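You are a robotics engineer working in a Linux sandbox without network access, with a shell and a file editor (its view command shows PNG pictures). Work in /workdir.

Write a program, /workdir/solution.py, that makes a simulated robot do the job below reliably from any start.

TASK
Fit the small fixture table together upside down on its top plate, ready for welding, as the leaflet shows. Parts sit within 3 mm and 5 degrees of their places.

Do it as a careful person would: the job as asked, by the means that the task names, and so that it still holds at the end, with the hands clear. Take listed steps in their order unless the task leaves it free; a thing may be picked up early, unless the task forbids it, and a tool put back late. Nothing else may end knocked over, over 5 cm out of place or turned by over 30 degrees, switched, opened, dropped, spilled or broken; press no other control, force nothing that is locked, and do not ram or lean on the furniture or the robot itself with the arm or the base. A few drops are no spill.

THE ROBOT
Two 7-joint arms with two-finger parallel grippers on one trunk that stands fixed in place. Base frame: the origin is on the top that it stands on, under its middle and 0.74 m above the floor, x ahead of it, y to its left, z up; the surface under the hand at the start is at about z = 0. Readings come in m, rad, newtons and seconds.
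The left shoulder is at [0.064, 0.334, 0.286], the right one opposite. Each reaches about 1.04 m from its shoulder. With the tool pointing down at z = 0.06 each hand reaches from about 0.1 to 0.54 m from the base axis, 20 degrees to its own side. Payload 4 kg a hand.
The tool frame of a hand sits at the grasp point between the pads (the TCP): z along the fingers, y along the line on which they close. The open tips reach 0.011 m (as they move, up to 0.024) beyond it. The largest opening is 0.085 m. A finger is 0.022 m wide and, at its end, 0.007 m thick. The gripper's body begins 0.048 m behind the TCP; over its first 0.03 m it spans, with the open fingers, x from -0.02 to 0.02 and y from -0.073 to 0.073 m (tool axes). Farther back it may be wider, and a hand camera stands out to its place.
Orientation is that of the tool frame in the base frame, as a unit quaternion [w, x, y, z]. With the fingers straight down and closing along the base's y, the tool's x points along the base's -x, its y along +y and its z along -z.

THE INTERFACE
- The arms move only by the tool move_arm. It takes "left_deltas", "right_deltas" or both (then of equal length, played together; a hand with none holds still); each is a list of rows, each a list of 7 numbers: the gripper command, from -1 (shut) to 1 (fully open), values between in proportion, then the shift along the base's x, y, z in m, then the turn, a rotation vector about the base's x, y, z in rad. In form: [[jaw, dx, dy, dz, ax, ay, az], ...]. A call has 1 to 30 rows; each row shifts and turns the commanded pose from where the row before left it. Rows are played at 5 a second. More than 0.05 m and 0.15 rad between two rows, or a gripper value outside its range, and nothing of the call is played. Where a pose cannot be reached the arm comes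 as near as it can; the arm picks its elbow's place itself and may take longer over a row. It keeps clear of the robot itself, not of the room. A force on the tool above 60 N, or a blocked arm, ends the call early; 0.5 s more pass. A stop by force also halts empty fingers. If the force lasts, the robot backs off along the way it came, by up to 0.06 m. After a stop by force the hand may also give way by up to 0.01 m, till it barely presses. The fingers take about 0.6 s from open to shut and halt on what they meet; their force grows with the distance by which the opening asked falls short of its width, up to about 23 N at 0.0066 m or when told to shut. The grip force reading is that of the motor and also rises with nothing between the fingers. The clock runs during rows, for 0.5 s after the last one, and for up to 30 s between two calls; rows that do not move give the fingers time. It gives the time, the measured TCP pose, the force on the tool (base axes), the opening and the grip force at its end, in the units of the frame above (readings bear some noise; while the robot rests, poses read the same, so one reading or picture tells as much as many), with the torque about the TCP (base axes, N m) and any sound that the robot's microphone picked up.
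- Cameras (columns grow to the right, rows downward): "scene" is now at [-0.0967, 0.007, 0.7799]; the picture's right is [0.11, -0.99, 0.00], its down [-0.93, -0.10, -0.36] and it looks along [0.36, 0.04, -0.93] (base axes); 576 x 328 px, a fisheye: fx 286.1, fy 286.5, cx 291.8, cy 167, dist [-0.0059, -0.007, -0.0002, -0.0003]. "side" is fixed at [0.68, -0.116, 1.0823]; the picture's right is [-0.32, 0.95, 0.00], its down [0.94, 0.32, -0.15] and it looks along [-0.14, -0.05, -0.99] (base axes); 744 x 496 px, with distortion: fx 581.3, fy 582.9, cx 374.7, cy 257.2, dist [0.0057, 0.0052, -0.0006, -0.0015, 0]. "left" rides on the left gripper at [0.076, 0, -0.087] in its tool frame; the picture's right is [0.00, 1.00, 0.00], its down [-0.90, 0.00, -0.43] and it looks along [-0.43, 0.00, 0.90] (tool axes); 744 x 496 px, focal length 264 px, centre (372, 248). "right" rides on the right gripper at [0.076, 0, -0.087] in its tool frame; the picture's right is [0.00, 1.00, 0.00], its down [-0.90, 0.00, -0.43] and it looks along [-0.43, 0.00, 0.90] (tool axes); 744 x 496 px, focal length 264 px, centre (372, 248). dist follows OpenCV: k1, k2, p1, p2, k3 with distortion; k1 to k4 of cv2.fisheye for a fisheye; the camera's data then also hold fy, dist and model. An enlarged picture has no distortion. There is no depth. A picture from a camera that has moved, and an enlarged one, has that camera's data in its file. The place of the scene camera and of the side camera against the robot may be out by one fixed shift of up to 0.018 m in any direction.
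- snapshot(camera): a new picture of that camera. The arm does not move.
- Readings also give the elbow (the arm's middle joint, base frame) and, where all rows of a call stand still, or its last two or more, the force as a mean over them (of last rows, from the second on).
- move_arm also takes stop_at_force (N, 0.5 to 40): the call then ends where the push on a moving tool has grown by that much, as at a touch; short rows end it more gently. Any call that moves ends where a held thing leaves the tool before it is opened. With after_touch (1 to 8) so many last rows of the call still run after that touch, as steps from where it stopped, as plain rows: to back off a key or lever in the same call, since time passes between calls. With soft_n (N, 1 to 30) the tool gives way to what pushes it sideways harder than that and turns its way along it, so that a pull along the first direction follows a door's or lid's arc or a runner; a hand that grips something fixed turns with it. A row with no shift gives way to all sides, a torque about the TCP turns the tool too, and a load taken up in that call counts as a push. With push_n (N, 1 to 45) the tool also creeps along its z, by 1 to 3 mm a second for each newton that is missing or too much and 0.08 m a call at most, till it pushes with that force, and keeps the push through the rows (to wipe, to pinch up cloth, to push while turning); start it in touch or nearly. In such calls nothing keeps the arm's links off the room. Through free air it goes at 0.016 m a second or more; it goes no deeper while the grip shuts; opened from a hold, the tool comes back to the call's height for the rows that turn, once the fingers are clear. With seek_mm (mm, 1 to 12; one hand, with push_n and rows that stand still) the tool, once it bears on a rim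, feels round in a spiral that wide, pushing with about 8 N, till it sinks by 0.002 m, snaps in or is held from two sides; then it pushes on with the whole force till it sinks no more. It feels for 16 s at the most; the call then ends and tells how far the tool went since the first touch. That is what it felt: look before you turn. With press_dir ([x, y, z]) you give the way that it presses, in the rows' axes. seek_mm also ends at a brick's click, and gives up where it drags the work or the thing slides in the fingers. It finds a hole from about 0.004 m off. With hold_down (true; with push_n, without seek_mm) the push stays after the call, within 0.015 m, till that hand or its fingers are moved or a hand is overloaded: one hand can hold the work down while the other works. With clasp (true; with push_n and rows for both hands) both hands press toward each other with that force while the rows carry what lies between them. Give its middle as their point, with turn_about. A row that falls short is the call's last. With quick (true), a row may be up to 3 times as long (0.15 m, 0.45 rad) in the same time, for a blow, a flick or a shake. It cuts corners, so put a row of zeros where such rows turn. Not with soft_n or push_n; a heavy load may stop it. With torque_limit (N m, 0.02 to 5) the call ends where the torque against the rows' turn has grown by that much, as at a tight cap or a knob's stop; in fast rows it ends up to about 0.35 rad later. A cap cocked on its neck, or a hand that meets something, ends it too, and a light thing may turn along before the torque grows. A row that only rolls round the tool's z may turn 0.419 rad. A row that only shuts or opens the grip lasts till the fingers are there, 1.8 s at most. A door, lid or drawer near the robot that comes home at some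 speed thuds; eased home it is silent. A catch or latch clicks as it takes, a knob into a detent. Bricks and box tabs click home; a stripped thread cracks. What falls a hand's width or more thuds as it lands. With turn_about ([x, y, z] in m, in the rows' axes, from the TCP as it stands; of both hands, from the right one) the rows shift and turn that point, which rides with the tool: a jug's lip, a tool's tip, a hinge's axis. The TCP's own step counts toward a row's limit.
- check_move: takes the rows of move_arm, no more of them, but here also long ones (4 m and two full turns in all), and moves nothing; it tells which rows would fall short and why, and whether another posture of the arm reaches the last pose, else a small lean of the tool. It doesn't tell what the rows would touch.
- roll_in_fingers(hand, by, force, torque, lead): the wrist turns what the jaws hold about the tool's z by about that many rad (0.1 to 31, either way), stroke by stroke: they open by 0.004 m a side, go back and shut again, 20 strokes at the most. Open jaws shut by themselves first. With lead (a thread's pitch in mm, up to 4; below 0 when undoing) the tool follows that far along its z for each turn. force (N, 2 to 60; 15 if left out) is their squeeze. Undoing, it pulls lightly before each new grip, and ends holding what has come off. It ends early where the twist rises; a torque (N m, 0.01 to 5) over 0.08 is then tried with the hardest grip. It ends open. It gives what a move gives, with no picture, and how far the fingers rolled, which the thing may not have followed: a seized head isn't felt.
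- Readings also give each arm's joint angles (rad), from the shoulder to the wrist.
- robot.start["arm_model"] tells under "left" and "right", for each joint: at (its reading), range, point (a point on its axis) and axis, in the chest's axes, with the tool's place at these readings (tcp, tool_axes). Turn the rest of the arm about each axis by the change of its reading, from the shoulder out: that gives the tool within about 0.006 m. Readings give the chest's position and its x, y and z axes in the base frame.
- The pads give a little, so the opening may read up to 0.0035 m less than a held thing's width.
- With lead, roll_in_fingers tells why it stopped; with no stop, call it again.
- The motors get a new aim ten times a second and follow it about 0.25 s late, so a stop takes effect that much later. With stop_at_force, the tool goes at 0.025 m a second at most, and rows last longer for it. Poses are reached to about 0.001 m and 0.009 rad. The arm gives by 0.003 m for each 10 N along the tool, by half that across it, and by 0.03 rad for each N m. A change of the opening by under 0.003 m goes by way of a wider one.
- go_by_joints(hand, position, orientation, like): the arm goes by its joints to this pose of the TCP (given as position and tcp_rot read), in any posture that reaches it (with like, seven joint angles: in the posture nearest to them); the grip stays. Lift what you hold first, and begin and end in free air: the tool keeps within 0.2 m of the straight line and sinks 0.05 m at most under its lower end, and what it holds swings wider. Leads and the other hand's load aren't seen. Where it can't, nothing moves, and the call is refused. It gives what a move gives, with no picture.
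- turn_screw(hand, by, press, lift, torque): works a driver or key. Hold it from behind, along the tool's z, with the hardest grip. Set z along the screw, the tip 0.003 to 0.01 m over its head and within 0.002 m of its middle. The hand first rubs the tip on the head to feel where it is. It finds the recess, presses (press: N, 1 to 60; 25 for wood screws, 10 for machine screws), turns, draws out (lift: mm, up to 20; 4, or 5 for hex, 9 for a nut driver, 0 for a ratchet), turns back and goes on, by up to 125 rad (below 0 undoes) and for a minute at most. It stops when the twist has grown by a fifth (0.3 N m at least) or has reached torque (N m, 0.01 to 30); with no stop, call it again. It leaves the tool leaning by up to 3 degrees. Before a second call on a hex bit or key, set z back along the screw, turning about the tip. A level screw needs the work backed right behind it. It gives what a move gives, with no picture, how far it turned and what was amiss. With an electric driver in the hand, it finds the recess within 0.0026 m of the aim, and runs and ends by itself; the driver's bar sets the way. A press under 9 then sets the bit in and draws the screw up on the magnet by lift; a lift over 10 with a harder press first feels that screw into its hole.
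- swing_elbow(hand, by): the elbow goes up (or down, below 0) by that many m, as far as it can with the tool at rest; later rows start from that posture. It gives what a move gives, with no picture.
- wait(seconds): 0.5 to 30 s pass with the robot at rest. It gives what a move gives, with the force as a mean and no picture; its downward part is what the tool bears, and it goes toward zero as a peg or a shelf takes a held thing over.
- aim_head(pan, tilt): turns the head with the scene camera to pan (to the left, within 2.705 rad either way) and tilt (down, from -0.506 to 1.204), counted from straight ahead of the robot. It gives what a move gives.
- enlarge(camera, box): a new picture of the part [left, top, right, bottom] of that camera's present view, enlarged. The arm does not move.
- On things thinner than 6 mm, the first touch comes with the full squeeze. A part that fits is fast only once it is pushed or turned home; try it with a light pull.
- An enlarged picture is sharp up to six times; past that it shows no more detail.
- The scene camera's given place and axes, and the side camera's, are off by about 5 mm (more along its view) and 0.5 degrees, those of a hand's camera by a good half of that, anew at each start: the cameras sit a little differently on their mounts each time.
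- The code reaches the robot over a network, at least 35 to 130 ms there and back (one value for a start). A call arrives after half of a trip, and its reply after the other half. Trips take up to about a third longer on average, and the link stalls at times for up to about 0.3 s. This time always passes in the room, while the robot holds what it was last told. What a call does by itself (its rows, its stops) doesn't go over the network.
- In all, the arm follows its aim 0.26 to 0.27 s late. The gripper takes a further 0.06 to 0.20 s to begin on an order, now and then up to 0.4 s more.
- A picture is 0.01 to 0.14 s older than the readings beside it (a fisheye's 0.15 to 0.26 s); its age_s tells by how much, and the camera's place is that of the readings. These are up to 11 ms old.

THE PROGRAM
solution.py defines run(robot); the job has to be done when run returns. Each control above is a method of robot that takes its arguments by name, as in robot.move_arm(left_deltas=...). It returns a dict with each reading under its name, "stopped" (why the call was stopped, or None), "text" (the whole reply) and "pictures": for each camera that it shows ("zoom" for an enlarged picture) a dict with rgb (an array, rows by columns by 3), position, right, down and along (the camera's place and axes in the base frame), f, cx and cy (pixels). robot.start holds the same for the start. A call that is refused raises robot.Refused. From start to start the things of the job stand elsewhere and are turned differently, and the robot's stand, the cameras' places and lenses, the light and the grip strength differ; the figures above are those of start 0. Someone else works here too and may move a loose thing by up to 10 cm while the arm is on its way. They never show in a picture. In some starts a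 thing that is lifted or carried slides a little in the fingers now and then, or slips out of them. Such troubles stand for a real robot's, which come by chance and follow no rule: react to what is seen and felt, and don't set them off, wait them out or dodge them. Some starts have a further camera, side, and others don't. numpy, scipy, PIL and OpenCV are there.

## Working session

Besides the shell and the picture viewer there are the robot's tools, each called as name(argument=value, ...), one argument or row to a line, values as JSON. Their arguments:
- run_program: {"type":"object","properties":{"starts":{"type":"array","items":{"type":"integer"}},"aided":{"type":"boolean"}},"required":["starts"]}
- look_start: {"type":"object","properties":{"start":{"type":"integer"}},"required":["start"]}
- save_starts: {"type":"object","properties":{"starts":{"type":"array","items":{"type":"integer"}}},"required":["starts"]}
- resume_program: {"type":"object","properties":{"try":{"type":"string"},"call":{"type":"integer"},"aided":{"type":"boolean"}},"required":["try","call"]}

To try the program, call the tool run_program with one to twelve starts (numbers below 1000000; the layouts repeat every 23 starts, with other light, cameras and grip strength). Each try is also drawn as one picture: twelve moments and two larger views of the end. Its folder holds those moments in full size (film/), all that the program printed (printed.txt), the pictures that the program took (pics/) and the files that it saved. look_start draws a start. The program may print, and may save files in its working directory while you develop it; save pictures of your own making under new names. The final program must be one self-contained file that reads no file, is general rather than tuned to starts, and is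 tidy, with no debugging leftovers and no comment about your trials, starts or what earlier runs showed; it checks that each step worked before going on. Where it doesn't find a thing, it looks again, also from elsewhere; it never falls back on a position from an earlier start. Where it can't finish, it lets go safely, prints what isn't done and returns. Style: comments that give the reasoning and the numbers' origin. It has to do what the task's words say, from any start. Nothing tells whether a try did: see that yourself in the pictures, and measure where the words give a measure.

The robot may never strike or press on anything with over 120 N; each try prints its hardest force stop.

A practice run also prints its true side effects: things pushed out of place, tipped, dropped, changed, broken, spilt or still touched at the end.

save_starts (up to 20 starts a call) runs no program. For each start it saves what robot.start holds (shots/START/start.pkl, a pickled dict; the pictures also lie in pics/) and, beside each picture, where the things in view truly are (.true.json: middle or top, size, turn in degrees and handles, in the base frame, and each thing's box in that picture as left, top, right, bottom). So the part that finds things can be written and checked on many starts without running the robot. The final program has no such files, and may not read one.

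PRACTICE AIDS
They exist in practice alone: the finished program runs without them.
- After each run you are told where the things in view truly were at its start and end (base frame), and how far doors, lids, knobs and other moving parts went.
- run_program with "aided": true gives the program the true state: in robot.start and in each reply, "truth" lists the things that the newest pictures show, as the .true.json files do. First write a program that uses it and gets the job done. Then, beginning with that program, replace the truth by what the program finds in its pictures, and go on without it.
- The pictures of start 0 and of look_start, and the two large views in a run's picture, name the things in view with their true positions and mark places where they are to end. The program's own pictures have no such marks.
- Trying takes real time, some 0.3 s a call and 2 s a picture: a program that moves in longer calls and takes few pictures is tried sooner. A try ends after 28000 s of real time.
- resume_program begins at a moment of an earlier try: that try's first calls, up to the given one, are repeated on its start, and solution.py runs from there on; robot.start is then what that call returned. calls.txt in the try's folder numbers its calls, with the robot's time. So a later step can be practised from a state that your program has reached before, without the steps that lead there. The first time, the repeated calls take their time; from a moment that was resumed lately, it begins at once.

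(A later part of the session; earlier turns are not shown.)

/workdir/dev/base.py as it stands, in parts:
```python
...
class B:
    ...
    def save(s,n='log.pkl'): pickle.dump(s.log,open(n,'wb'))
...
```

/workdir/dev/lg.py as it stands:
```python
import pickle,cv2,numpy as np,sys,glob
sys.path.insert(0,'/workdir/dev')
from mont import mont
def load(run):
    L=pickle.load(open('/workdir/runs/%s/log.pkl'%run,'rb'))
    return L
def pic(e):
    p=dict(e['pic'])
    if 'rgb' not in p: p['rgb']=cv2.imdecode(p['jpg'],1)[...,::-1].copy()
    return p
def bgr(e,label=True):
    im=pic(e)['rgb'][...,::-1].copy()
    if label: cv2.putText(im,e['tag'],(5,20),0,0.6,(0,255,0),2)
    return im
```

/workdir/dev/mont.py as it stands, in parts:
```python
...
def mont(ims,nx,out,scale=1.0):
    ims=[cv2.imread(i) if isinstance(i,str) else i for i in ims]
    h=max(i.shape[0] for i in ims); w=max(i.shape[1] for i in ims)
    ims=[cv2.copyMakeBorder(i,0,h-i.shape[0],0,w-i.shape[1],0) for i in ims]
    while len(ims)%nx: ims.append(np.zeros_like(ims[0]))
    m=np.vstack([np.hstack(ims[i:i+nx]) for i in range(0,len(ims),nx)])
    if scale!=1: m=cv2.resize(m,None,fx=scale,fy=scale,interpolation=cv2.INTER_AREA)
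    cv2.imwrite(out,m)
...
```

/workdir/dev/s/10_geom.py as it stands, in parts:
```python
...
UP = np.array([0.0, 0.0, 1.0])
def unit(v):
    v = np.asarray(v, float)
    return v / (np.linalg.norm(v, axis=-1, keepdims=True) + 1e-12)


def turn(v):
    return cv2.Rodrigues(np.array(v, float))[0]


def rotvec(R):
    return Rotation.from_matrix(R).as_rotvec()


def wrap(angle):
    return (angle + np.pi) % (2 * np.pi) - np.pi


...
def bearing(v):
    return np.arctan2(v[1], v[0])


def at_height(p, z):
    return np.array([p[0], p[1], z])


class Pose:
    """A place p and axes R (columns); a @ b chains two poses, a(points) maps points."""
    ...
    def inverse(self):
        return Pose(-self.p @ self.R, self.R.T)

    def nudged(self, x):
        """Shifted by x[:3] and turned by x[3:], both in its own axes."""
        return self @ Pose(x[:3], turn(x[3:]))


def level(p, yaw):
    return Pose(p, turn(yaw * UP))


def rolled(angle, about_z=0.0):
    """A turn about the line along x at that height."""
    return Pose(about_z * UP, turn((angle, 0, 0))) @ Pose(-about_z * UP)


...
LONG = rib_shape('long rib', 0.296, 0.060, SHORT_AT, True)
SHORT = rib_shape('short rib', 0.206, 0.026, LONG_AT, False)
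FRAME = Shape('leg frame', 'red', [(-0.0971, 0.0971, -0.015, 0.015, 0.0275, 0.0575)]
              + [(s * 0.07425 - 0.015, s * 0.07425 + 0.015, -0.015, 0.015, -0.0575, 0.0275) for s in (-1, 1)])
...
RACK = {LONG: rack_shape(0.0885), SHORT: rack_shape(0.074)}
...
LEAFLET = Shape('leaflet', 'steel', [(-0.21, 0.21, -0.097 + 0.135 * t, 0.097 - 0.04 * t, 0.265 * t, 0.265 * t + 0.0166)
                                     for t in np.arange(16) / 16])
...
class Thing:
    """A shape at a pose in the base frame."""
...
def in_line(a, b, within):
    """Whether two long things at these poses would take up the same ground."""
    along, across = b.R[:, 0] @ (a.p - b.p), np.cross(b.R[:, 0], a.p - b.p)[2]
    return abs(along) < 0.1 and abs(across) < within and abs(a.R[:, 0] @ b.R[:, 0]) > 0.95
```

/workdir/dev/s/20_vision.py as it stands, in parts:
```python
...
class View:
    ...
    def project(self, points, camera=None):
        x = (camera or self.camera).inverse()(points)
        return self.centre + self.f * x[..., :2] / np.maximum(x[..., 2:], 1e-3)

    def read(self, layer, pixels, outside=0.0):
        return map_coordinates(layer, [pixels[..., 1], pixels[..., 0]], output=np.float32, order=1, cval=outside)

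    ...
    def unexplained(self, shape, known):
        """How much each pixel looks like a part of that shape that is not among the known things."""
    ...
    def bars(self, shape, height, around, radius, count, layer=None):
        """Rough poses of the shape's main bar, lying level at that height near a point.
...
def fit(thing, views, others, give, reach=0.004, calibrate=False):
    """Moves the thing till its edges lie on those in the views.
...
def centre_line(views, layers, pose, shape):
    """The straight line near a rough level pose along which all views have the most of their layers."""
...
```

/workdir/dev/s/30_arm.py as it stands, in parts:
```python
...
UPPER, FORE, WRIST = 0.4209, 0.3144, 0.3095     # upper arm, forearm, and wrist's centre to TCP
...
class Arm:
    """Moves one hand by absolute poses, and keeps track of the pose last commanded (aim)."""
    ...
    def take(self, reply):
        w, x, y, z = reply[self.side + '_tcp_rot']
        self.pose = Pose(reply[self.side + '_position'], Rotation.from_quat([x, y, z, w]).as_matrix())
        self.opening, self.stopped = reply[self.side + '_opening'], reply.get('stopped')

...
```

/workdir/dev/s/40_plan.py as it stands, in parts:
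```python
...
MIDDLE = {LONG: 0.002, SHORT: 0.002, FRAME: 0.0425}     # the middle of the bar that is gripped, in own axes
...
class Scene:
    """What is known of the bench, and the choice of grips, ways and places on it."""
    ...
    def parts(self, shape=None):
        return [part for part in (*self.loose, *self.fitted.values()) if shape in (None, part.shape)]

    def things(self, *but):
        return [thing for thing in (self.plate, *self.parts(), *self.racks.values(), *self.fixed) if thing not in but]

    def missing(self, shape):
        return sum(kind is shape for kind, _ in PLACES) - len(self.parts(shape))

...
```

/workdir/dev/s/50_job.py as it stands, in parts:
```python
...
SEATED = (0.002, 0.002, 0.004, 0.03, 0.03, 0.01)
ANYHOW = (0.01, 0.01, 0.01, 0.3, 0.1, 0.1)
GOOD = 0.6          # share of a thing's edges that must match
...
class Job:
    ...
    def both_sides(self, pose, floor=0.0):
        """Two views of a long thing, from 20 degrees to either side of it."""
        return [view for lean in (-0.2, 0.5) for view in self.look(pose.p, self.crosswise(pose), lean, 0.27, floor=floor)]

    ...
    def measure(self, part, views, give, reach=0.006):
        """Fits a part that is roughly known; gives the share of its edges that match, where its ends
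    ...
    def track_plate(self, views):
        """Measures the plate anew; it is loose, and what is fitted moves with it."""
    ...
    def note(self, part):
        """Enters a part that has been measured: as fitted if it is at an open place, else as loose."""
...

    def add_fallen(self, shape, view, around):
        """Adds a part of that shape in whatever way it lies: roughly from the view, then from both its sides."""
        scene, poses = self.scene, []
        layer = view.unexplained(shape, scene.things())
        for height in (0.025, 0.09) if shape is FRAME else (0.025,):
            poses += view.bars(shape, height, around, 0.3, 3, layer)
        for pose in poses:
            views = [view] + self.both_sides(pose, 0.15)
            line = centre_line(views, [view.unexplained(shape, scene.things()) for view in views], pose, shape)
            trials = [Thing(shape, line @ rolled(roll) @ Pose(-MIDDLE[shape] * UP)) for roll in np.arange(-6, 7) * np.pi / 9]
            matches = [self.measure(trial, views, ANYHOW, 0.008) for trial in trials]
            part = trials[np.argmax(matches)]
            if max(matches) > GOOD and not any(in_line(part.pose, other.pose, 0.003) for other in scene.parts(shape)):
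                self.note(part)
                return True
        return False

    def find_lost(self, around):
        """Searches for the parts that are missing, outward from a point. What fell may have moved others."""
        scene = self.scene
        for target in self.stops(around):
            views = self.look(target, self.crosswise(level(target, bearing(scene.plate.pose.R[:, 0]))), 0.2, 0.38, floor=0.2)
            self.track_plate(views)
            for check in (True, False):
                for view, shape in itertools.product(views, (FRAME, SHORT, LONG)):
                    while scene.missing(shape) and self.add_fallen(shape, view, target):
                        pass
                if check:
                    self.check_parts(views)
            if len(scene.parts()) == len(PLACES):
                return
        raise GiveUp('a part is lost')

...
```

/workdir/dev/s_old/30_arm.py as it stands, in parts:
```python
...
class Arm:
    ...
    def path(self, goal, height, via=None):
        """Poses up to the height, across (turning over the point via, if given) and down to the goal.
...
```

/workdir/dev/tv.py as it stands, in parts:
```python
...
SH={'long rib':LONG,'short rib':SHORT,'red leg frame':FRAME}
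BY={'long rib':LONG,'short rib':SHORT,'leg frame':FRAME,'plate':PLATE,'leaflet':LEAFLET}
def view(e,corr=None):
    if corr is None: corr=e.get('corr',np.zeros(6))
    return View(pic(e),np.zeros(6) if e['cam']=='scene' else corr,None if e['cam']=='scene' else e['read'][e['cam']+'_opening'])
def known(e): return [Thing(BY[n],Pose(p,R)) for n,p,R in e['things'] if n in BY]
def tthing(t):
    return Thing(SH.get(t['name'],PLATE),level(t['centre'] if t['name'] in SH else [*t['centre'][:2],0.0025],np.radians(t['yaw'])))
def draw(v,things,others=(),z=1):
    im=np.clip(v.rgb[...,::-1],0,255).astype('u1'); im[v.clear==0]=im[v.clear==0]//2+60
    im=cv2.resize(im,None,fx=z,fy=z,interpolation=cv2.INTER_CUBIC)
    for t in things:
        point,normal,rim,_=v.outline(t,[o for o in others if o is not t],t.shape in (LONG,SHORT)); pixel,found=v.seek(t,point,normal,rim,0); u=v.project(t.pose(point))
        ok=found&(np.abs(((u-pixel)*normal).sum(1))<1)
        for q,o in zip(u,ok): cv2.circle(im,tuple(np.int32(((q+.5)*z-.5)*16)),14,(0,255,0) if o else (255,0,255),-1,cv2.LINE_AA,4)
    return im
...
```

```bash
cd /workdir; sed -n '/> advance 3/,/> advance 4/p' runs/018_start4/trace.txt | cut -c1-210
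```

```text
 165.9 c18 #92   > advance 3
 165.9 c18 #92    < next_plan PLAN long rib@(0.8181 0.1747 0.0242 y90.0 t1) [top cost 2.30 tool-tilt 16 roll -8] goal (0.4505 0.2269 0.0209 y0.0 t0) 
 165.9 c18 #92    > inspect PLAN long rib@(0.8181 0.1747 0.0242 y90.0 t1) [top cost 2.30 tool-tilt 16 roll -8] goal (0.4505 0.2269 0.0209 y0.0 t0)
 173.5 c18 #95      picture 17
 173.5 c18 #95     < measure 0.79 long rib@(0.8180 0.1751 0.0241 y90.0 t0) vs truth [-0.1  1.   0.1] yaw -0.0 tilt 0.3/0 0.77 0.85 0.66
 173.5 c18 #95    < inspect True 
 173.5 c18 #95    > pick long rib@(0.8180 0.1751 0.0241 y90.0 t0) [top cost 2.30 tool-tilt 24 roll -7]
 178.1 c18 #97       move ['stop_at_force'] pos-aim [ 1.   0.1 -3.3] z 33.6 F [-0.8  0.2  0.2] o 23.3  
 180.6 c18 #99    < pick True vs truth [-0.5  0.  -0.1] yaw 0.2 tilt 7.6/8
 180.6 c18 #99    > seat (0.0000 0.0920 0.0185 y0.0 t0) True
 184.8 c19 #100        move [] pos-aim [ 1.2  2.8 -5.7] z 106.7 F [ 0.4  0.1 -2.6] o 3.7  
 185.9 c19 #102     picture 18
 185.9 c19 #102     < track_plate True 0.91 0.86 0.98 plate@(0.4507 0.1347 0.0024 y0.0 t0) vs truth [-0.7  0.3 -0.6] yaw 0.0 tilt 0.0/0 [ 1.   0.8 11.1]
 187.0 c19 #103       move [] pos-aim [ 1.6  2.9 -5.5] z 67.9 F [-0.6  0.5 -2.9] o 3.7  
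 189.6 c19 #104       move ['stop_at_force'] pos-aim [-0.1  2.4 -2.5] z 35.9 F [ 0.3 -0.7 -2.1] o 3.7 stopped in row 8 (left hand): the force  
 189.6 c19 #104     > grip_anew (0.0000 0.0920 0.0185 y0.0 t0)
 192.8 c19 #106        move ['stop_at_force'] pos-aim [ 0.4 -0.4  1.7] z 35.6 F [ 1.4 -0.4 -2.7] o 3.7 stopped in row 4 (left hand): the force  
 196.1 c19 #109     < grip_anew None vs truth [ 0.3 -0.1 -0.1] yaw 0.0 tilt 0.4/0
 198.7 c19 #112     picture 19
 198.7 c19 #112     < track_plate True 0.91 0.85 0.99 plate@(0.4502 0.1349 0.0024 y0.0 t0) vs truth [-0.2  0.1 -0.6] yaw 0.0 tilt 0.0/0 [ 1.   0.8 11.8]
 202.1 c19 #114       move ['stop_at_force'] pos-aim [-0.1  2.1 -0.9] z 40.0 F [-0.6  0.1 -3.2] o 3.9  
 202.1 c19 #114     > work_home (0.4589 0.2269 0.0339 y0.0 t157) 3
 204.2 c19 #116        move ['stop_at_force'] pos-aim [-0.3 -1.7  6.6] z 37.5 F [-0.3 -0.5 -3. ] o 3.9 stopped in row 3 (left hand): the force  
 205.7 c19 #117        move ['push_n'] pos-aim [-0.6 -0.9 -2.8] z 34.7 F [ 0.2 -3.  -4.3] o 3.9  
 205.7 c19 #117     < work_home True vs truth [ 0.4 -0.5 -0.3] yaw 0.0 tilt 0.1/0
 205.7 c19 #117    < seat True 
 205.7 c19 #117    > let_go 0.02
 213.4 c19 #122     picture 20
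 213.4 c19 #122    < track_plate True 1.00 1.00 1.00 plate@(0.4502 0.1348 0.0024 y-0.0 t0) vs truth [-0.2  0.2 -0.6] yaw -0.0 tilt 0.0/0 [ 0.8  0.9 11.3]
 213.4 c19 #122    > check_parts x1
 213.4 c19 #122   > advance 4
```

```bash
cd /workdir; cat > /tmp/t1.py <<'E'
exec(open('/workdir/dev/tv.py').read())
L=load('018_start6'); ims=[]
for i,e in enumerate(L):
    if e.get('held'): print(i,e['n'],e['tag'],e['held'][0],e['held'][1]*1e3)
L4=load('018_start4')
h=[e for e in L4 if e.get('held')]
print([(e['held'][0],e['n']) for e in h])
mont([bgr(h[0]),bgr(h[5]),bgr(h[-1]),bgr([e for e in L if e.get('held')][-1])],2,'/tmp/a.png')
E
python /tmp/t1.py
```

```text
9 38 assemble/advance/seat long rib [-8.65  0.   13.08]
12 57 assemble/advance/seat long rib [-8.24  0.   12.71]
15 76 assemble/advance/seat long rib [-8.2   0.   13.27]
18 96 assemble/advance/seat long rib [-5.19  0.   15.36]
19 113 assemble/advance/seat long rib [-4.67 -0.   16.6 ]
74 293 assemble/advance/seat long rib [-1.53  0.   13.69]
75 301 assemble/advance/seat long rib [-1.53 -0.   13.09]
76 319 assemble/advance/seat long rib [-1.53  0.   12.83]
77 339 assemble/advance/seat long rib [-1.53 -0.   13.49]
78 361 assemble/advance/seat long rib [-1.53 -0.   13.27]
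[('long rib', 38), ('long rib', 57), ('long rib', 79), ('long rib', 102), ('long rib', 112), ('short rib', 132), ('short rib', 152), ('short rib', 171), ('short rib', 190), ('leg frame', 209), ('leg frame', 228)]
```

View /tmp/a.png

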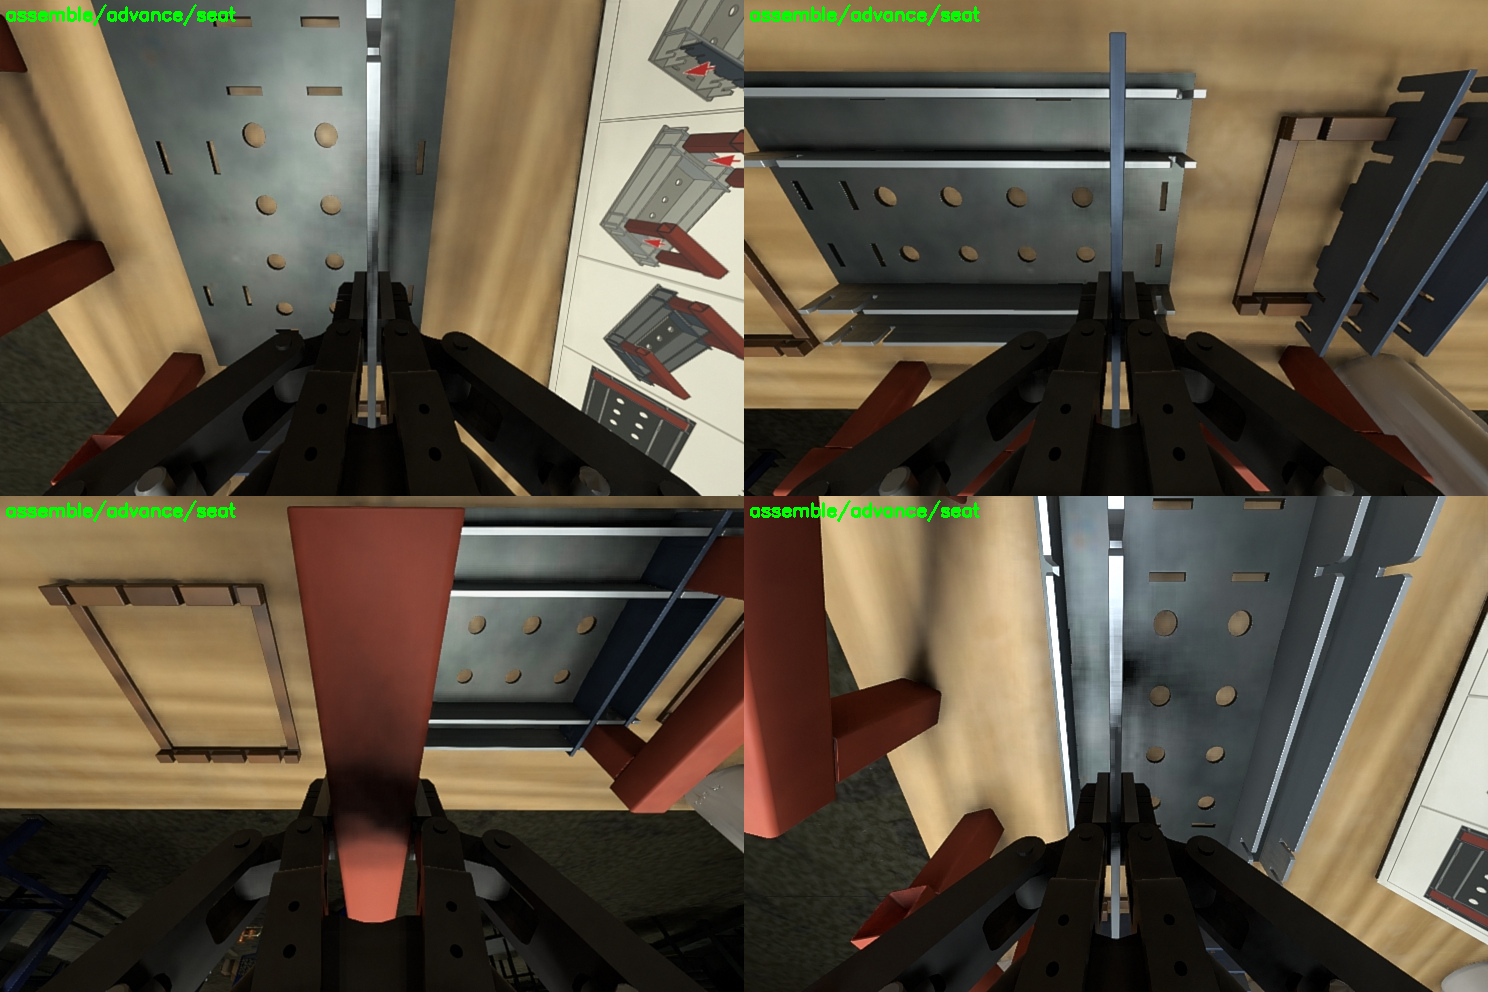

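```bash
cd /workdir; cat > /tmp/t2.py <<'E'
exec(open('/workdir/dev/tv.py').read())
import os
for d in sorted(glob.glob('/workdir/runs/01[3-9]_*')):
    run=os.path.basename(d)
    if not os.path.exists(d+'/log.pkl'): continue
    L=load(run); last=None
    for i,e in enumerate(L):
        if not e.get('truth') or e.get('held') or 'things' not in e: continue
        odd=[(t['name'][0],t['centre'],t['yaw'],t['tilt']) for t in e['truth'] if t['name'] in SH and not (t['tilt']<=10 and (abs(t['centre'][2]-0.024)<0.0006 and 'rib' in t['name'] and np.hypot(t['centre'][0]-0.43,t['centre'][1]-(0.135 if abs(t['yaw'])%90<3 or abs(t['yaw'])%90>87 else np.sign(t['centre'][1])*0.223))>0.2 or abs(t['centre'][2]-0.021)<0.0006 or 'frame' in t['name']))]
        if odd and odd!=last and any(k in e['tag'] for k in('lost','fallen','both')): print(run,i,e['tag'],odd); last=odd
E
python /tmp/t2.py | cut -c1-200
```

```text
018_start1 15 assemble/find_lost/look [('l', [0.72, 0.155, 0.02], -83.0, 90)]
018_start1 38 assemble/find_lost/look [('s', [0.216, 0.134, 0.02], -90.0, 90)]
018_start1 43 inspect/both_sides/look [('s', [0.749, 0.177, 0.02], 90.0, 90)]
018_start10 10 assemble/find_lost/look [('l', [0.45, 0.088, 0.025], 0.0, 0)]
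018_start11 23 assemble/find_lost/look [('l', [0.806, 0.175, 0.02], -88.0, 90)]
018_start11 28 assemble/find_lost/look [('l', [0.832, 0.178, 0.014], -70.0, 90)]
018_start11 33 inspect/both_sides/look [('l', [0.752, 0.175, 0.02], -90.0, 90)]
018_start2 9 assemble/find_lost/look [('l', [0.642, 0.173, 0.005], -88.0, 99)]
018_start2 13 assemble/find_lost/look [('l', [0.732, 0.176, 0.034], -91.0, 0), ('l', [0.642, 0.173, 0.005], -88.0, 99)]
018_start5 14 assemble/find_lost/look [('l', [0.716, 0.176, 0.02], -90.0, 90)]
018_start5 21 assemble/find_lost/look [('l', [0.451, 0.18, 0.025], 0.0, 0)]
018_start6 21 check_parts/both_sides/look [('l', [0.45, 0.185, 0.02], 0.0, 22)]
018_start9 10 assemble/find_lost/look [('l', [0.502, 0.133, 0.007], -90.0, 90)]
019_start0 21 check_parts/both_sides/look [('l', [0.349, -0.292, 0.025], 135.0, 0)]
019_start0 25 assemble/find_lost/look [('l', [0.348, -0.294, 0.025], 135.0, 0)]
019_start22 18 check_parts/both_sides/look [('l', [0.45, 0.042, 0.025], 0.0, 0)]
```

```bash
cd /workdir; cat > /tmp/t3.py <<'E'
exec(open('/workdir/dev/tv.py').read())
ims=[]
for run,i in (('018_start10',10),('018_start5',21),('018_start6',23)):
    L=load(run)
    for k in range(3):
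        ims.append(bgr(L[i+k])); print(run,i+k,L[i+k]['tag'])
mont(ims,3,'/tmp/a.png',0.8)
E
python /tmp/t3.py
```

```text
018_start10 10 assemble/find_lost/look
018_start10 11 add_fallen/both_sides/look
018_start10 12 add_fallen/both_sides/look
018_start5 21 assemble/find_lost/look
018_start5 22 add_fallen/both_sides/look
018_start5 23 add_fallen/both_sides/look
018_start6 23 assemble/find_lost/look
018_start6 24 add_fallen/both_sides/look
018_start6 25 add_fallen/both_sides/look
```

View /tmp/a.png

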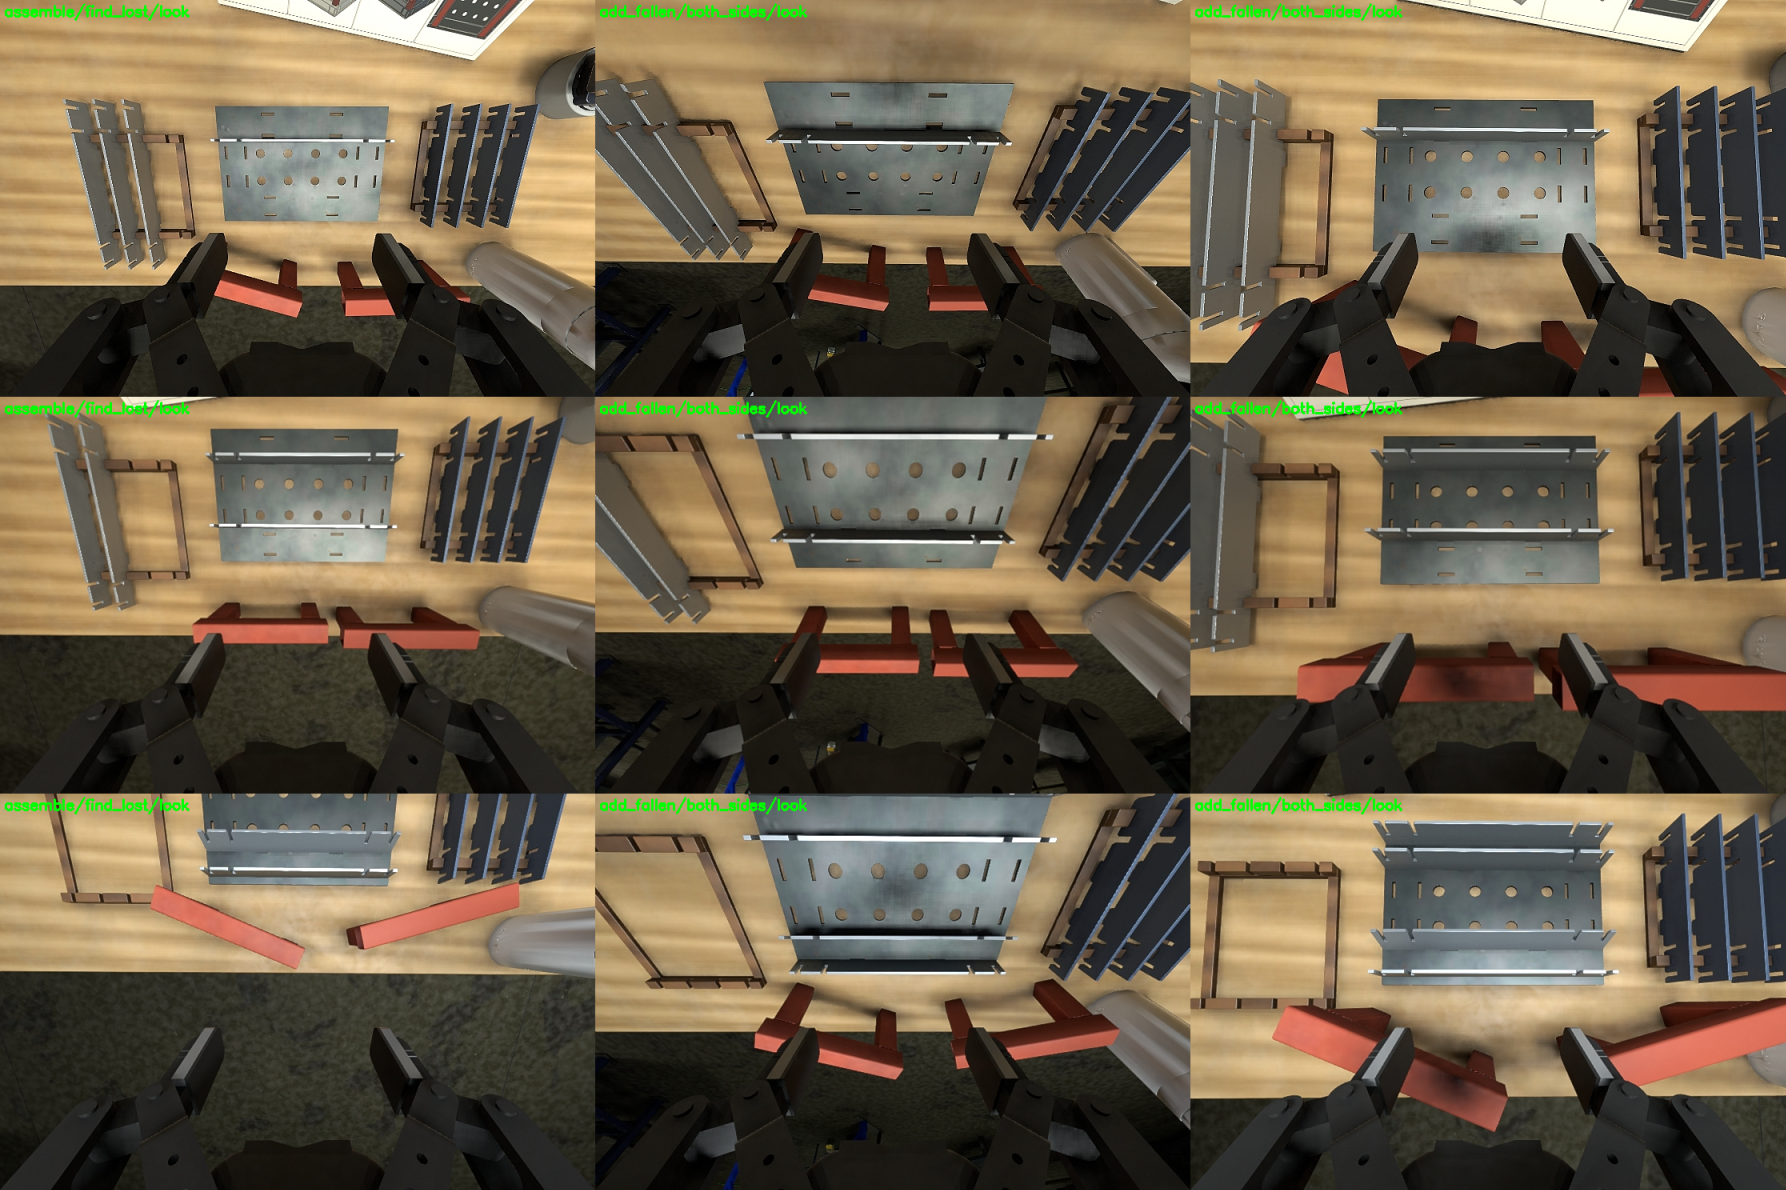

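```bash
cd /workdir; cat >> dev/tv.py <<'E'
class FakeArm(Arm):
    def __init__(s,start,side,read=None):
        class R: pass
        r=R(); r.start=start; Arm.__init__(s,r,side)
        if read: s.take(read); s.aim=s.pose
def scene_of(run,e):
    """A Scene as the program believed it at that picture."""
    n=int(run.split('start')[1]); st=pickle.load(open('/workdir/shots/%d/start.pkl'%(n if n<25 else n%23),'rb'))
    arm=FakeArm(st,e['cam'],e['read']); arm.correction=e['corr']
    T=known(e); sc=Scene(arm,T[0]); sc.fixed+=[t for t in T if t.shape is LEAFLET]
    for k,(p,R) in e['racks'].items(): sc.racks[BY[k]]=Thing(RACK[BY[k]],Pose(p,R))
    for t in T:
        if t.shape in (LONG,SHORT,FRAME):
            i=next((i for i,(p,R) in e['fitted'].items() if np.allclose(p,t.pose.p)),None)
            if i is None: sc.loose.append(t)
            else: sc.fitted[i]=t
    return sc
def job_of(run,e):
    j=Job(None); j.scene=scene_of(run,e); j.arm=j.scene.arm; return j
def vs(th,truth):
    c=[t for t in truth if SH.get(t['name']) is th.shape]; t=min(c,key=lambda t:np.linalg.norm(t['centre']-th.pose.p)); y=np.radians(t['yaw'])
    return np.r_[turn(-y*UP)@(th.pose.p-t['centre'])*1e3,np.degrees(wrap(2*(bearing(th.pose.R[:,0])-y))/2),np.degrees(np.arccos(min(1,th.pose.R[2,2])))-t['tilt']]
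E
cat > dev/t_fallen.py <<'E'
exec(open('/workdir/dev/tv.py').read())
import os
def episodes(pat):
    for d in sorted(glob.glob('/workdir/runs/'+pat)):
        run=os.path.basename(d)
        if not os.path.exists(d+'/log.pkl'): continue
        L=load(run); seen=set()
        for i,e in enumerate(L):
            if not e['tag'].endswith('find_lost/look') or not e.get('truth'): continue
            pairs=[]; k=i+1
            while k+1<len(L) and 'both_sides' in L[k]['tag']: pairs.append((L[k],L[k+1])); k+=2
            job=job_of(run,e)
            for t in e['truth']:
                sh=SH.get(t['name'])
                if sh and job.scene.missing(sh) and all(np.linalg.norm(p.pose.p-t['centre'])>0.005 for p in job.scene.parts(sh)):
                    key=tuple(t['centre'])
                    def off(pr): return sum(np.linalg.norm(view(x).project(np.array(t['centre'],float))-(372,168)) for x in pr)
                    pairs.sort(key=off)
                    if key not in seen and pairs and off(pairs[0])<160: seen.add(key); yield run,i,e,pairs[0],job,t,sh
if __name__=='__main__':
  for pat in sys.argv[1:]:
    for run,i,e,pair,job,t,sh in episodes(pat):
        v=view(e); c0=time.process_time(); tt=tthing(t)
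        around=at_height(tt.pose.p,0)+(0.04,0.03,0)
        poses=job.rough_poses(sh,v,around)
        rank=next((k for k,p in enumerate(poses) if in_line(p,tt.pose,0.025)),None)
        pose=poses[rank] if rank is not None else level(at_height(tt.pose.p,0.025),bearing(tt.pose.R[:,0]))
        m,part=job.lie_of(sh,pose,[v,view(pair[0]),view(pair[1])])
        print(run,i,t['name'][0],t['centre'],t['tilt'],'rank',rank,'of',len(poses),'match %.2f'%m,vs(part,[t]).round(1),'cpu %.1f'%(time.process_time()-c0),flush=True)
E
python - <<'E'
import re
p='/workdir/dev/s/50_job.py'; s=open(p).read()
a=s.index("    def add_fallen("); b=s.index("    def find_lost(")
s=s[:a]+'''    def rough_poses(self, shape, view, around):
        layer = view.unexplained(shape, self.scene.things())
        return [pose for height in ((0.025, 0.09) if shape is FRAME else (0.025,))
                for pose in view.bars(shape, height, around, 0.3, 3, layer)]

    def lie_of(self, shape, pose, views):
        """The best match, and the part, for one that lies roughly along that pose in whatever roll."""
        line = centre_line(views, [view.unexplained(shape, self.scene.things()) for view in views], pose, shape)
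        trials = [Thing(shape, line @ rolled(roll) @ Pose(-MIDDLE[shape] * UP)) for roll in np.arange(-6, 7) * np.pi / 9]
        matches = [self.measure(trial, views, ANYHOW, 0.008) for trial in trials]
        return max(matches), trials[np.argmax(matches)]

    def add_fallen(self, shape, view, around):
        """Adds a part of that shape in whatever way it lies: roughly from the view, then from both its sides."""
        for pose in self.rough_poses(shape, view, around):
            match, part = self.lie_of(shape, pose, [view] + self.both_sides(pose, 0.15))
            if match > GOOD and not any(in_line(part.pose, other.pose, 0.003) for other in self.scene.parts(shape)):
                self.note(part)
                return True
        return False

'''+s[b:]
open(p,'w').write(s)
E
python dev/t_fallen.py '018_*' '019_*'
```

```text
018_start1 15 l [0.72, 0.155, 0.02] 90 rank 0 of 2 match 0.89 [-0.2 -0.   0.   0.2  0. ] cpu 5.1
018_start1 38 s [0.216, 0.134, 0.02] 90 rank 0 of 3 match 0.86 [-0.3  0.5 -0.2 -0.4 -0.2] cpu 4.1
018_start10 10 l [0.45, 0.088, 0.025] 0 rank 0 of 1 match 0.49 [ 8.6 -3.6 12.7 -0.2 20.7] cpu 5.5
018_start11 9 r [0.63, 0.211, 0.058] 0 rank 0 of 6 match 0.91 [-0.3  0.4 -0.7 -0.5  0.1] cpu 4.6
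018_start11 23 l [0.806, 0.175, 0.02] 90 rank 0 of 3 match 0.93 [-0.2 -0.1 -0.4 -0.3 -0.4] cpu 5.0
018_start11 28 l [0.832, 0.178, 0.014] 90 rank 0 of 3 match 0.93 [-0.1  0.2 -0.6 -0.1 -0.9] cpu 4.8
018_start2 9 l [0.642, 0.173, 0.005] 99 rank 0 of 3 match 0.91 [ 1.1 -0.4  0.5  0.4  2.2] cpu 4.8
018_start2 13 l [0.732, 0.176, 0.034] 0 rank 0 of 3 match 0.74 [ 0.2  4.2 -0.2  0.4 12.6] cpu 6.0
018_start5 14 l [0.716, 0.176, 0.02] 90 rank 0 of 3 match 0.95 [ 0.3 -0.4 -0.   0.1 -0.4] cpu 5.5
018_start5 21 l [0.451, 0.18, 0.025] 0 rank 0 of 1 match 0.54 [-1.1 -0.4  5.1 -0.3  6.3] cpu 5.0
018_start6 23 l [0.45, 0.185, 0.02] 22 rank 0 of 3 match 0.41 [ 0.5 -8.2 17.  -0.2 -1.7] cpu 5.2
018_start9 10 l [0.502, 0.133, 0.007] 90 rank 0 of 3 match 0.91 [-0.4  0.  -0.2  0.5  0.2] cpu 4.6
019_start0 25 l [0.348, -0.294, 0.025] 0 rank 0 of 2 match 0.42 [-1.2  0.5 19.5 -0.9 21.4] cpu 5.3
```

```bash
cd /workdir; python - <<'E'
p='/workdir/dev/s/50_job.py'; s=open(p).read()
s=s.replace('''        trials = [Thing(shape, line @ rolled(roll) @ Pose(-MIDDLE[shape] * UP)) for roll in np.arange(-6, 7) * np.pi / 9]
''','''        # The line runs along the middle of a face, or along the bright top edge of a part that is upright.
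        trials = [Thing(shape, line @ rolled(k * np.pi / 9) @ Pose(-on_line * UP))
                  for on_line, most in ((MIDDLE[shape], 6), (shape.high[2], 2)) for k in range(-most, most + 1)]
''')
open(p,'w').write(s)
E
cat > /tmp/t4.py <<'E'
__name__='x'
exec(open('/workdir/dev/t_fallen.py').read())
ims=[]
for pat in ('018_start10','018_start2','018_start5','018_start6','019_start0'):
    for run,i,e,pair,job,t,sh in episodes(pat):
        if t['tilt']>60: continue
        V=[view(e),view(pair[0]),view(pair[1])]; tt=tthing(t)
        m,part=job.lie_of(sh,level(at_height(tt.pose.p,0.025),bearing(tt.pose.R[:,0])),V)
        print(run,i,'match %.2f'%m,vs(part,[t]).round(1))
        for sg in ((1,-1) if t['tilt'] else (1,)):
            tt=tthing(t); tt.pose=tt.pose@rolled(sg*np.radians(t['tilt']))
            r=fit(tt,V,job.scene.things(),ANYHOW,0.003); print('   from truth',np.round(r,2),vs(tt,[t]).round(1))
            m2=job.measure(tt,V,ANYHOW,0.008); print('   measure %.2f'%m2,vs(tt,[t]).round(1))
        if run in('018_start10','018_start6'):
            for v in V[1:]:
                im=draw(v,[part],job.scene.things(),2); c=np.int32(v.project(part.pose.p)*2); ims.append(im[max(0,c[1]-130):c[1]+130,max(0,c[0]-380):c[0]+380])
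mont(ims,2,'/tmp/a.png')
E
python /tmp/t4.py
```

```text
018_start10 10 match 0.91 [-0.1 -1.  -0.2 -0.1  0.2]
   from truth [0.9  0.94 0.85] [-0.1 -1.  -0.2 -0.1  0.2]
   measure 0.91 [-0.1 -1.  -0.2 -0.1  0.2]
018_start2 13 match 0.74 [ 0.2  4.2 -0.2  0.4 12.6]
   from truth [0.71 0.73 0.66] [ 0.2  0.  -0.7  0.4  0.4]
   measure 0.71 [ 0.2  0.  -0.7  0.4  0.4]
018_start5 21 match 0.89 [ 0.2  0.1 -0.  -0.3  0.2]
   from truth [0.88 0.95 0.78] [ 0.2  0.1 -0.  -0.3  0.2]
   measure 0.89 [ 0.2  0.1 -0.  -0.3  0.2]
018_start6 23 match 0.94 [ 0.7 -0.8 -0.  -0.1 -0.2]
   from truth [0.94 0.95 0.92] [ 0.7 -0.8 -0.  -0.1 -0.2]
   measure 0.94 [ 0.7 -0.8 -0.  -0.1 -0.2]
   from truth [0.17 0.15 0.19] [0.5 0.1 0.4 0.3 0.2]
   measure 0.13 [-8.1 -0.1  0.7  0.4  0.9]
019_start0 25 match 0.82 [-0.2  0.4  0.1  0.2  1.4]
   from truth [0.82 0.83 0.79] [-0.2  0.4  0.1  0.2  1.4]
   measure 0.82 [-0.2  0.4  0.1  0.2  1.4]
```

View /tmp/a.png

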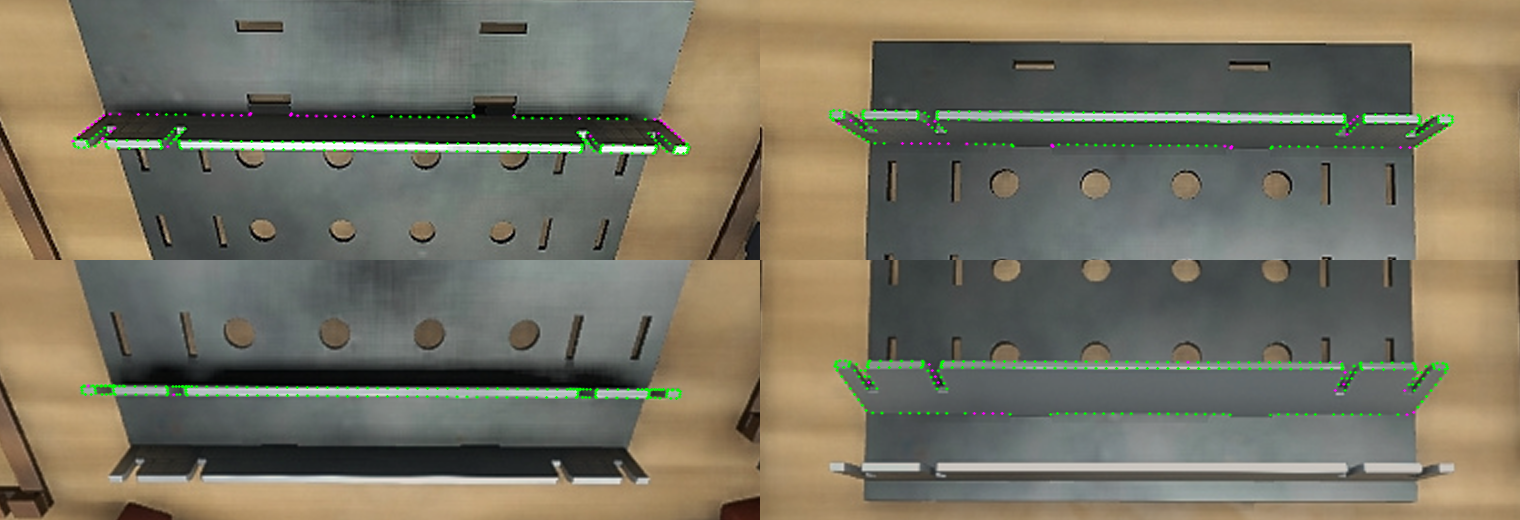

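```bash
cd /workdir; cat > /tmp/t5.py <<'E'
exec(open('/workdir/dev/tv.py').read())
for d in sorted(glob.glob('/workdir/runs/01[78]_*')):
    H=pickle.load(open(d+'/hist.pkl','rb')); n=int(d.split('start')[1]); side='right' if n%23==0 else 'left'
    sh=np.array([0.064,0.334*(1 if side=='left' else -1),0.286]); out=[]
    for k,(name,st,r) in enumerate(H):
        if side+'_elbow' not in r or k<7: continue
        w,x,y,z=r[side+'_tcp_rot']; R=Rotation.from_quat([x,y,z,w]).as_matrix(); wr=np.array(r[side+'_position'])-WRIST*R[:,2]
        a=unit(wr-sh); e=np.array(r[side+'_elbow'])-sh; e-=a*(a@e); u=unit(UP-a*a[2]); sw=np.arctan2(np.cross(u,e)@a,u@e)
        out.append((k,sw,r[side+'_joint angles'],r[side+'_elbow'],st[-3:]))
    sw=np.array([o[1] for o in out]); J=np.array([o[2] for o in out]); E=np.array([o[3] for o in out])
    print(d[-11:],'swivel %.2f..%.2f'%(sw.min(),sw.max()),'j1',J[:,0].min().round(1),J[:,0].max().round(1),'j2',J[:,1].min().round(1),'j3',J[:,2].min().round(1),J[:,2].max().round(1),'j5',np.abs(J[:,4]).max().round(1),'j7',np.abs(J[:,6]).max().round(1),'elbow min',E.min(0),'max',E.max(0))
st=pickle.load(open('/workdir/shots/1/start.pkl','rb')); print(st['arm_model']['left']['range'])
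E
python /tmp/t5.py
```

```text
/017_start3 swivel -0.53..1.31 j1 -0.3 3.1 j2 -0.4 j3 -0.9 2.5 j5 1.5 j7 2.5 elbow min [-0.22 -0.02  0.35] max [0.47 0.45 0.7 ]
/017_start7 swivel -0.40..0.25 j1 -0.7 0.9 j2 -0.2 j3 -0.8 0.6 j5 0.6 j7 2.0 elbow min [-0.03  0.11  0.46] max [0.44 0.46 0.71]
/018_start0 swivel -0.11..0.82 j1 -1.1 0.9 j2 -0.2 j3 -1.5 0.3 j5 1.0 j7 2.3 elbow min [-0.02 -0.52  0.44] max [ 0.41 -0.12  0.71]
/018_start1 swivel -0.64..1.11 j1 -2.8 1.0 j2 -1.3 j3 -3.1 0.6 j5 2.2 j7 2.3 elbow min [-0.26  0.04  0.38] max [0.47 0.43 0.7 ]
018_start10 swivel -1.31..0.34 j1 -1.2 1.0 j2 -0.2 j3 -1.6 0.6 j5 1.0 j7 2.7 elbow min [-0.02  0.16  0.37] max [0.48 0.69 0.71]
018_start11 swivel -0.82..1.50 j1 -0.5 2.8 j2 -0.2 j3 -1.1 2.7 j5 2.6 j7 3.1 elbow min [-0.22 -0.02  0.38] max [0.47 0.44 0.7 ]
018_start12 swivel -0.56..0.37 j1 -0.4 1.1 j2 -0.2 j3 -0.9 0.7 j5 0.8 j7 2.0 elbow min [-0.01  0.15  0.38] max [0.47 0.4  0.71]
/018_start2 swivel -0.83..0.37 j1 -0.6 1.1 j2 -0.2 j3 -1.4 0.7 j5 1.0 j7 2.0 elbow min [-0.01  0.15  0.37] max [0.47 0.49 0.7 ]
018_start22 swivel -1.06..0.80 j1 -2.7 1.0 j2 -1.0 j3 -3.0 0.6 j5 1.2 j7 2.3 elbow min [-0.07  0.04  0.37] max [0.47 0.49 0.71]
/018_start4 swivel -0.66..0.61 j1 -2.6 1.0 j2 -1.0 j3 -3.1 0.6 j5 0.8 j7 2.0 elbow min [-0.08  0.06  0.38] max [0.47 0.45 0.7 ]
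/018_start5 swivel -1.89..1.24 j1 -3.1 1.1 j2 -0.8 j3 -3.1 0.7 j5 2.6 j7 2.7 elbow min [-0.26  0.16  0.38] max [0.45 0.74 0.71]
/018_start6 swivel -0.93..0.84 j1 -1.1 1.3 j2 -0.6 j3 -1.2 1.2 j5 1.0 j7 2.6 elbow min [-0.12  0.02  0.38] max [0.47 0.6  0.71]
/018_start8 swivel -0.92..1.13 j1 -1.8 0.5 j2 -0.7 j3 -2.8 0.0 j5 0.9 j7 2.4 elbow min [-0.18  0.05  0.55] max [0.35 0.53 0.7 ]
/018_start9 swivel -1.08..0.06 j1 -0.6 0.5 j2 -0.2 j3 -1.6 0.0 j5 1.1 j7 2.4 elbow min [-0.02  0.25  0.42] max [0.46 0.5  0.71]
[[-3.05433, 3.05433], [-2.19911, 2.19911], [-3.05433, 3.05433], [0.03491, 2.53073], [-3.05433, 3.05433], [-2.04204, 2.04204], [-3.05433, 3.05433]]
```

```bash
cd /workdir; cat > /tmp/t6.py <<'E'
exec(open('/workdir/dev/tv.py').read())
import os
TIGHT=(0.0005,0.0005,0.0003,0.01,0.002,0.003)
rows=[]
for d in sorted(glob.glob('/workdir/runs/018_*')):
    run=os.path.basename(d); L=load(run)
    if run in('018_start8',): continue
    for i,e in enumerate(L):
        if e['tag']!='assemble/advance/look': continue
        job=job_of(run,e); v=view(e); job.track_plate([v]); sc=job.scene
        k=max(sc.fitted); part=sc.fitted[k]; t=vs(part,e['truth'])
        if abs(t[2])>1.2 or abs(t[4])>3: print('true off',run,i,k,t); continue
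        res=[]
        for off in ((0,0,0,0,0,0),(0,0,-0.004,0,0,0),(0,0,-0.002,0,0.033,0)):
            p0=part.pose.nudged(np.array(off,float)); a=Thing(part.shape,p0); b=Thing(part.shape,p0); O=sc.things(part)
            ma=fit(a,[v],O,TIGHT,0.001); mb=fit(b,[v],O,SEATED,0.003); dd=(p0.inverse()@b.pose)
            res+=[ma.overall,mb.overall,dd.p[2]*1e3,np.degrees(rotvec(dd.R)[1])]
        rows.append([int(run.split('start')[1]),k]+res)
R=np.array(rows); np.save('/tmp/conf.npy',R)
for ks in ((0,),(1,),(2,),(3,),(4,5),(6,7),(8,9)):
    r=R[np.isin(R[:,1],ks)]; print(ks,len(r))
    for j,nm in enumerate(('true','4mm up','pitched')):
        c=r[:,2+4*j:6+4*j]; print('  %-8s nominal %.2f..%.2f free %.2f..%.2f gain %.2f..%.2f dz %.1f..%.1f pitch %.1f..%.1f'%(nm,c[:,0].min(),c[:,0].max(),c[:,1].min(),c[:,1].max(),(c[:,1]-c[:,0]).min(),(c[:,1]-c[:,0]).max(),c[:,2].min(),c[:,2].max(),c[:,3].min(),c[:,3].max()))
E
python /tmp/t6.py
```

```text
(0,) 10
  true     nominal 0.90..0.96 free 0.91..0.96 gain -0.01..0.01 dz -0.5..-0.1 pitch -0.2..0.1
  4mm up   nominal 0.82..0.90 free 0.90..0.97 gain 0.05..0.12 dz 3.4..3.9 pitch -0.2..0.2
  pitched  nominal 0.84..0.90 free 0.82..0.95 gain -0.02..0.08 dz -0.5..2.0 pitch -1.9..-1.1
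(1,) 9
  true     nominal 0.88..0.94 free 0.88..0.94 gain -0.01..0.02 dz -0.6..-0.2 pitch -0.1..0.2
  4mm up   nominal 0.80..0.87 free 0.88..0.94 gain 0.06..0.09 dz 3.4..3.8 pitch -0.1..0.2
  pitched  nominal 0.83..0.89 free 0.88..0.94 gain 0.03..0.05 dz 1.4..1.8 pitch -1.7..-1.4
(2,) 9
  true     nominal 0.90..0.94 free 0.91..0.94 gain -0.01..0.02 dz -0.4..-0.0 pitch -0.2..0.0
  4mm up   nominal 0.28..0.84 free 0.91..0.94 gain 0.10..0.66 dz 3.5..4.0 pitch -0.2..0.0
  pitched  nominal 0.82..0.90 free 0.90..0.94 gain 0.04..0.10 dz 1.6..2.0 pitch -1.9..-1.7
(3,) 7
  true     nominal 0.89..0.94 free 0.88..0.94 gain -0.01..0.01 dz -0.5..0.1 pitch -0.1..0.3
  4mm up   nominal 0.78..0.83 free 0.88..0.94 gain 0.08..0.13 dz 3.5..4.0 pitch -0.1..0.3
  pitched  nominal 0.84..0.88 free 0.88..0.92 gain 0.02..0.05 dz 1.5..2.0 pitch -1.8..-1.4
(4, 5) 11
  true     nominal 0.91..0.99 free 0.88..0.97 gain -0.06..0.02 dz -2.8..-0.2 pitch -0.4..0.4
  4mm up   nominal 0.86..0.93 free 0.54..0.97 gain -0.37..0.05 dz -4.9..2.9 pitch -0.4..0.3
  pitched  nominal 0.89..0.95 free 0.89..0.97 gain -0.04..0.04 dz -1.0..1.2 pitch -1.6..-0.9
(6, 7) 10
  true     nominal 0.87..0.99 free 0.88..0.97 gain -0.05..0.01 dz -1.6..0.1 pitch -0.2..0.1
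  4mm up   nominal 0.54..0.94 free 0.57..0.99 gain -0.30..0.38 dz 0.3..3.7 pitch -2.1..0.2
  pitched  nominal 0.83..0.92 free 0.86..0.99 gain -0.04..0.14 dz 0.5..1.6 pitch -1.6..-1.1
(8, 9) 10
  true     nominal 0.80..0.99 free 0.80..0.99 gain -0.04..0.12 dz -0.5..0.3 pitch -0.1..0.4
  4mm up   nominal 0.16..0.88 free 0.85..0.99 gain 0.10..0.82 dz 3.4..4.2 pitch -0.1..0.5
  pitched  nominal 0.41..0.71 free 0.84..0.99 gain 0.22..0.53 dz 1.5..2.3 pitch -1.9..-1.3
```

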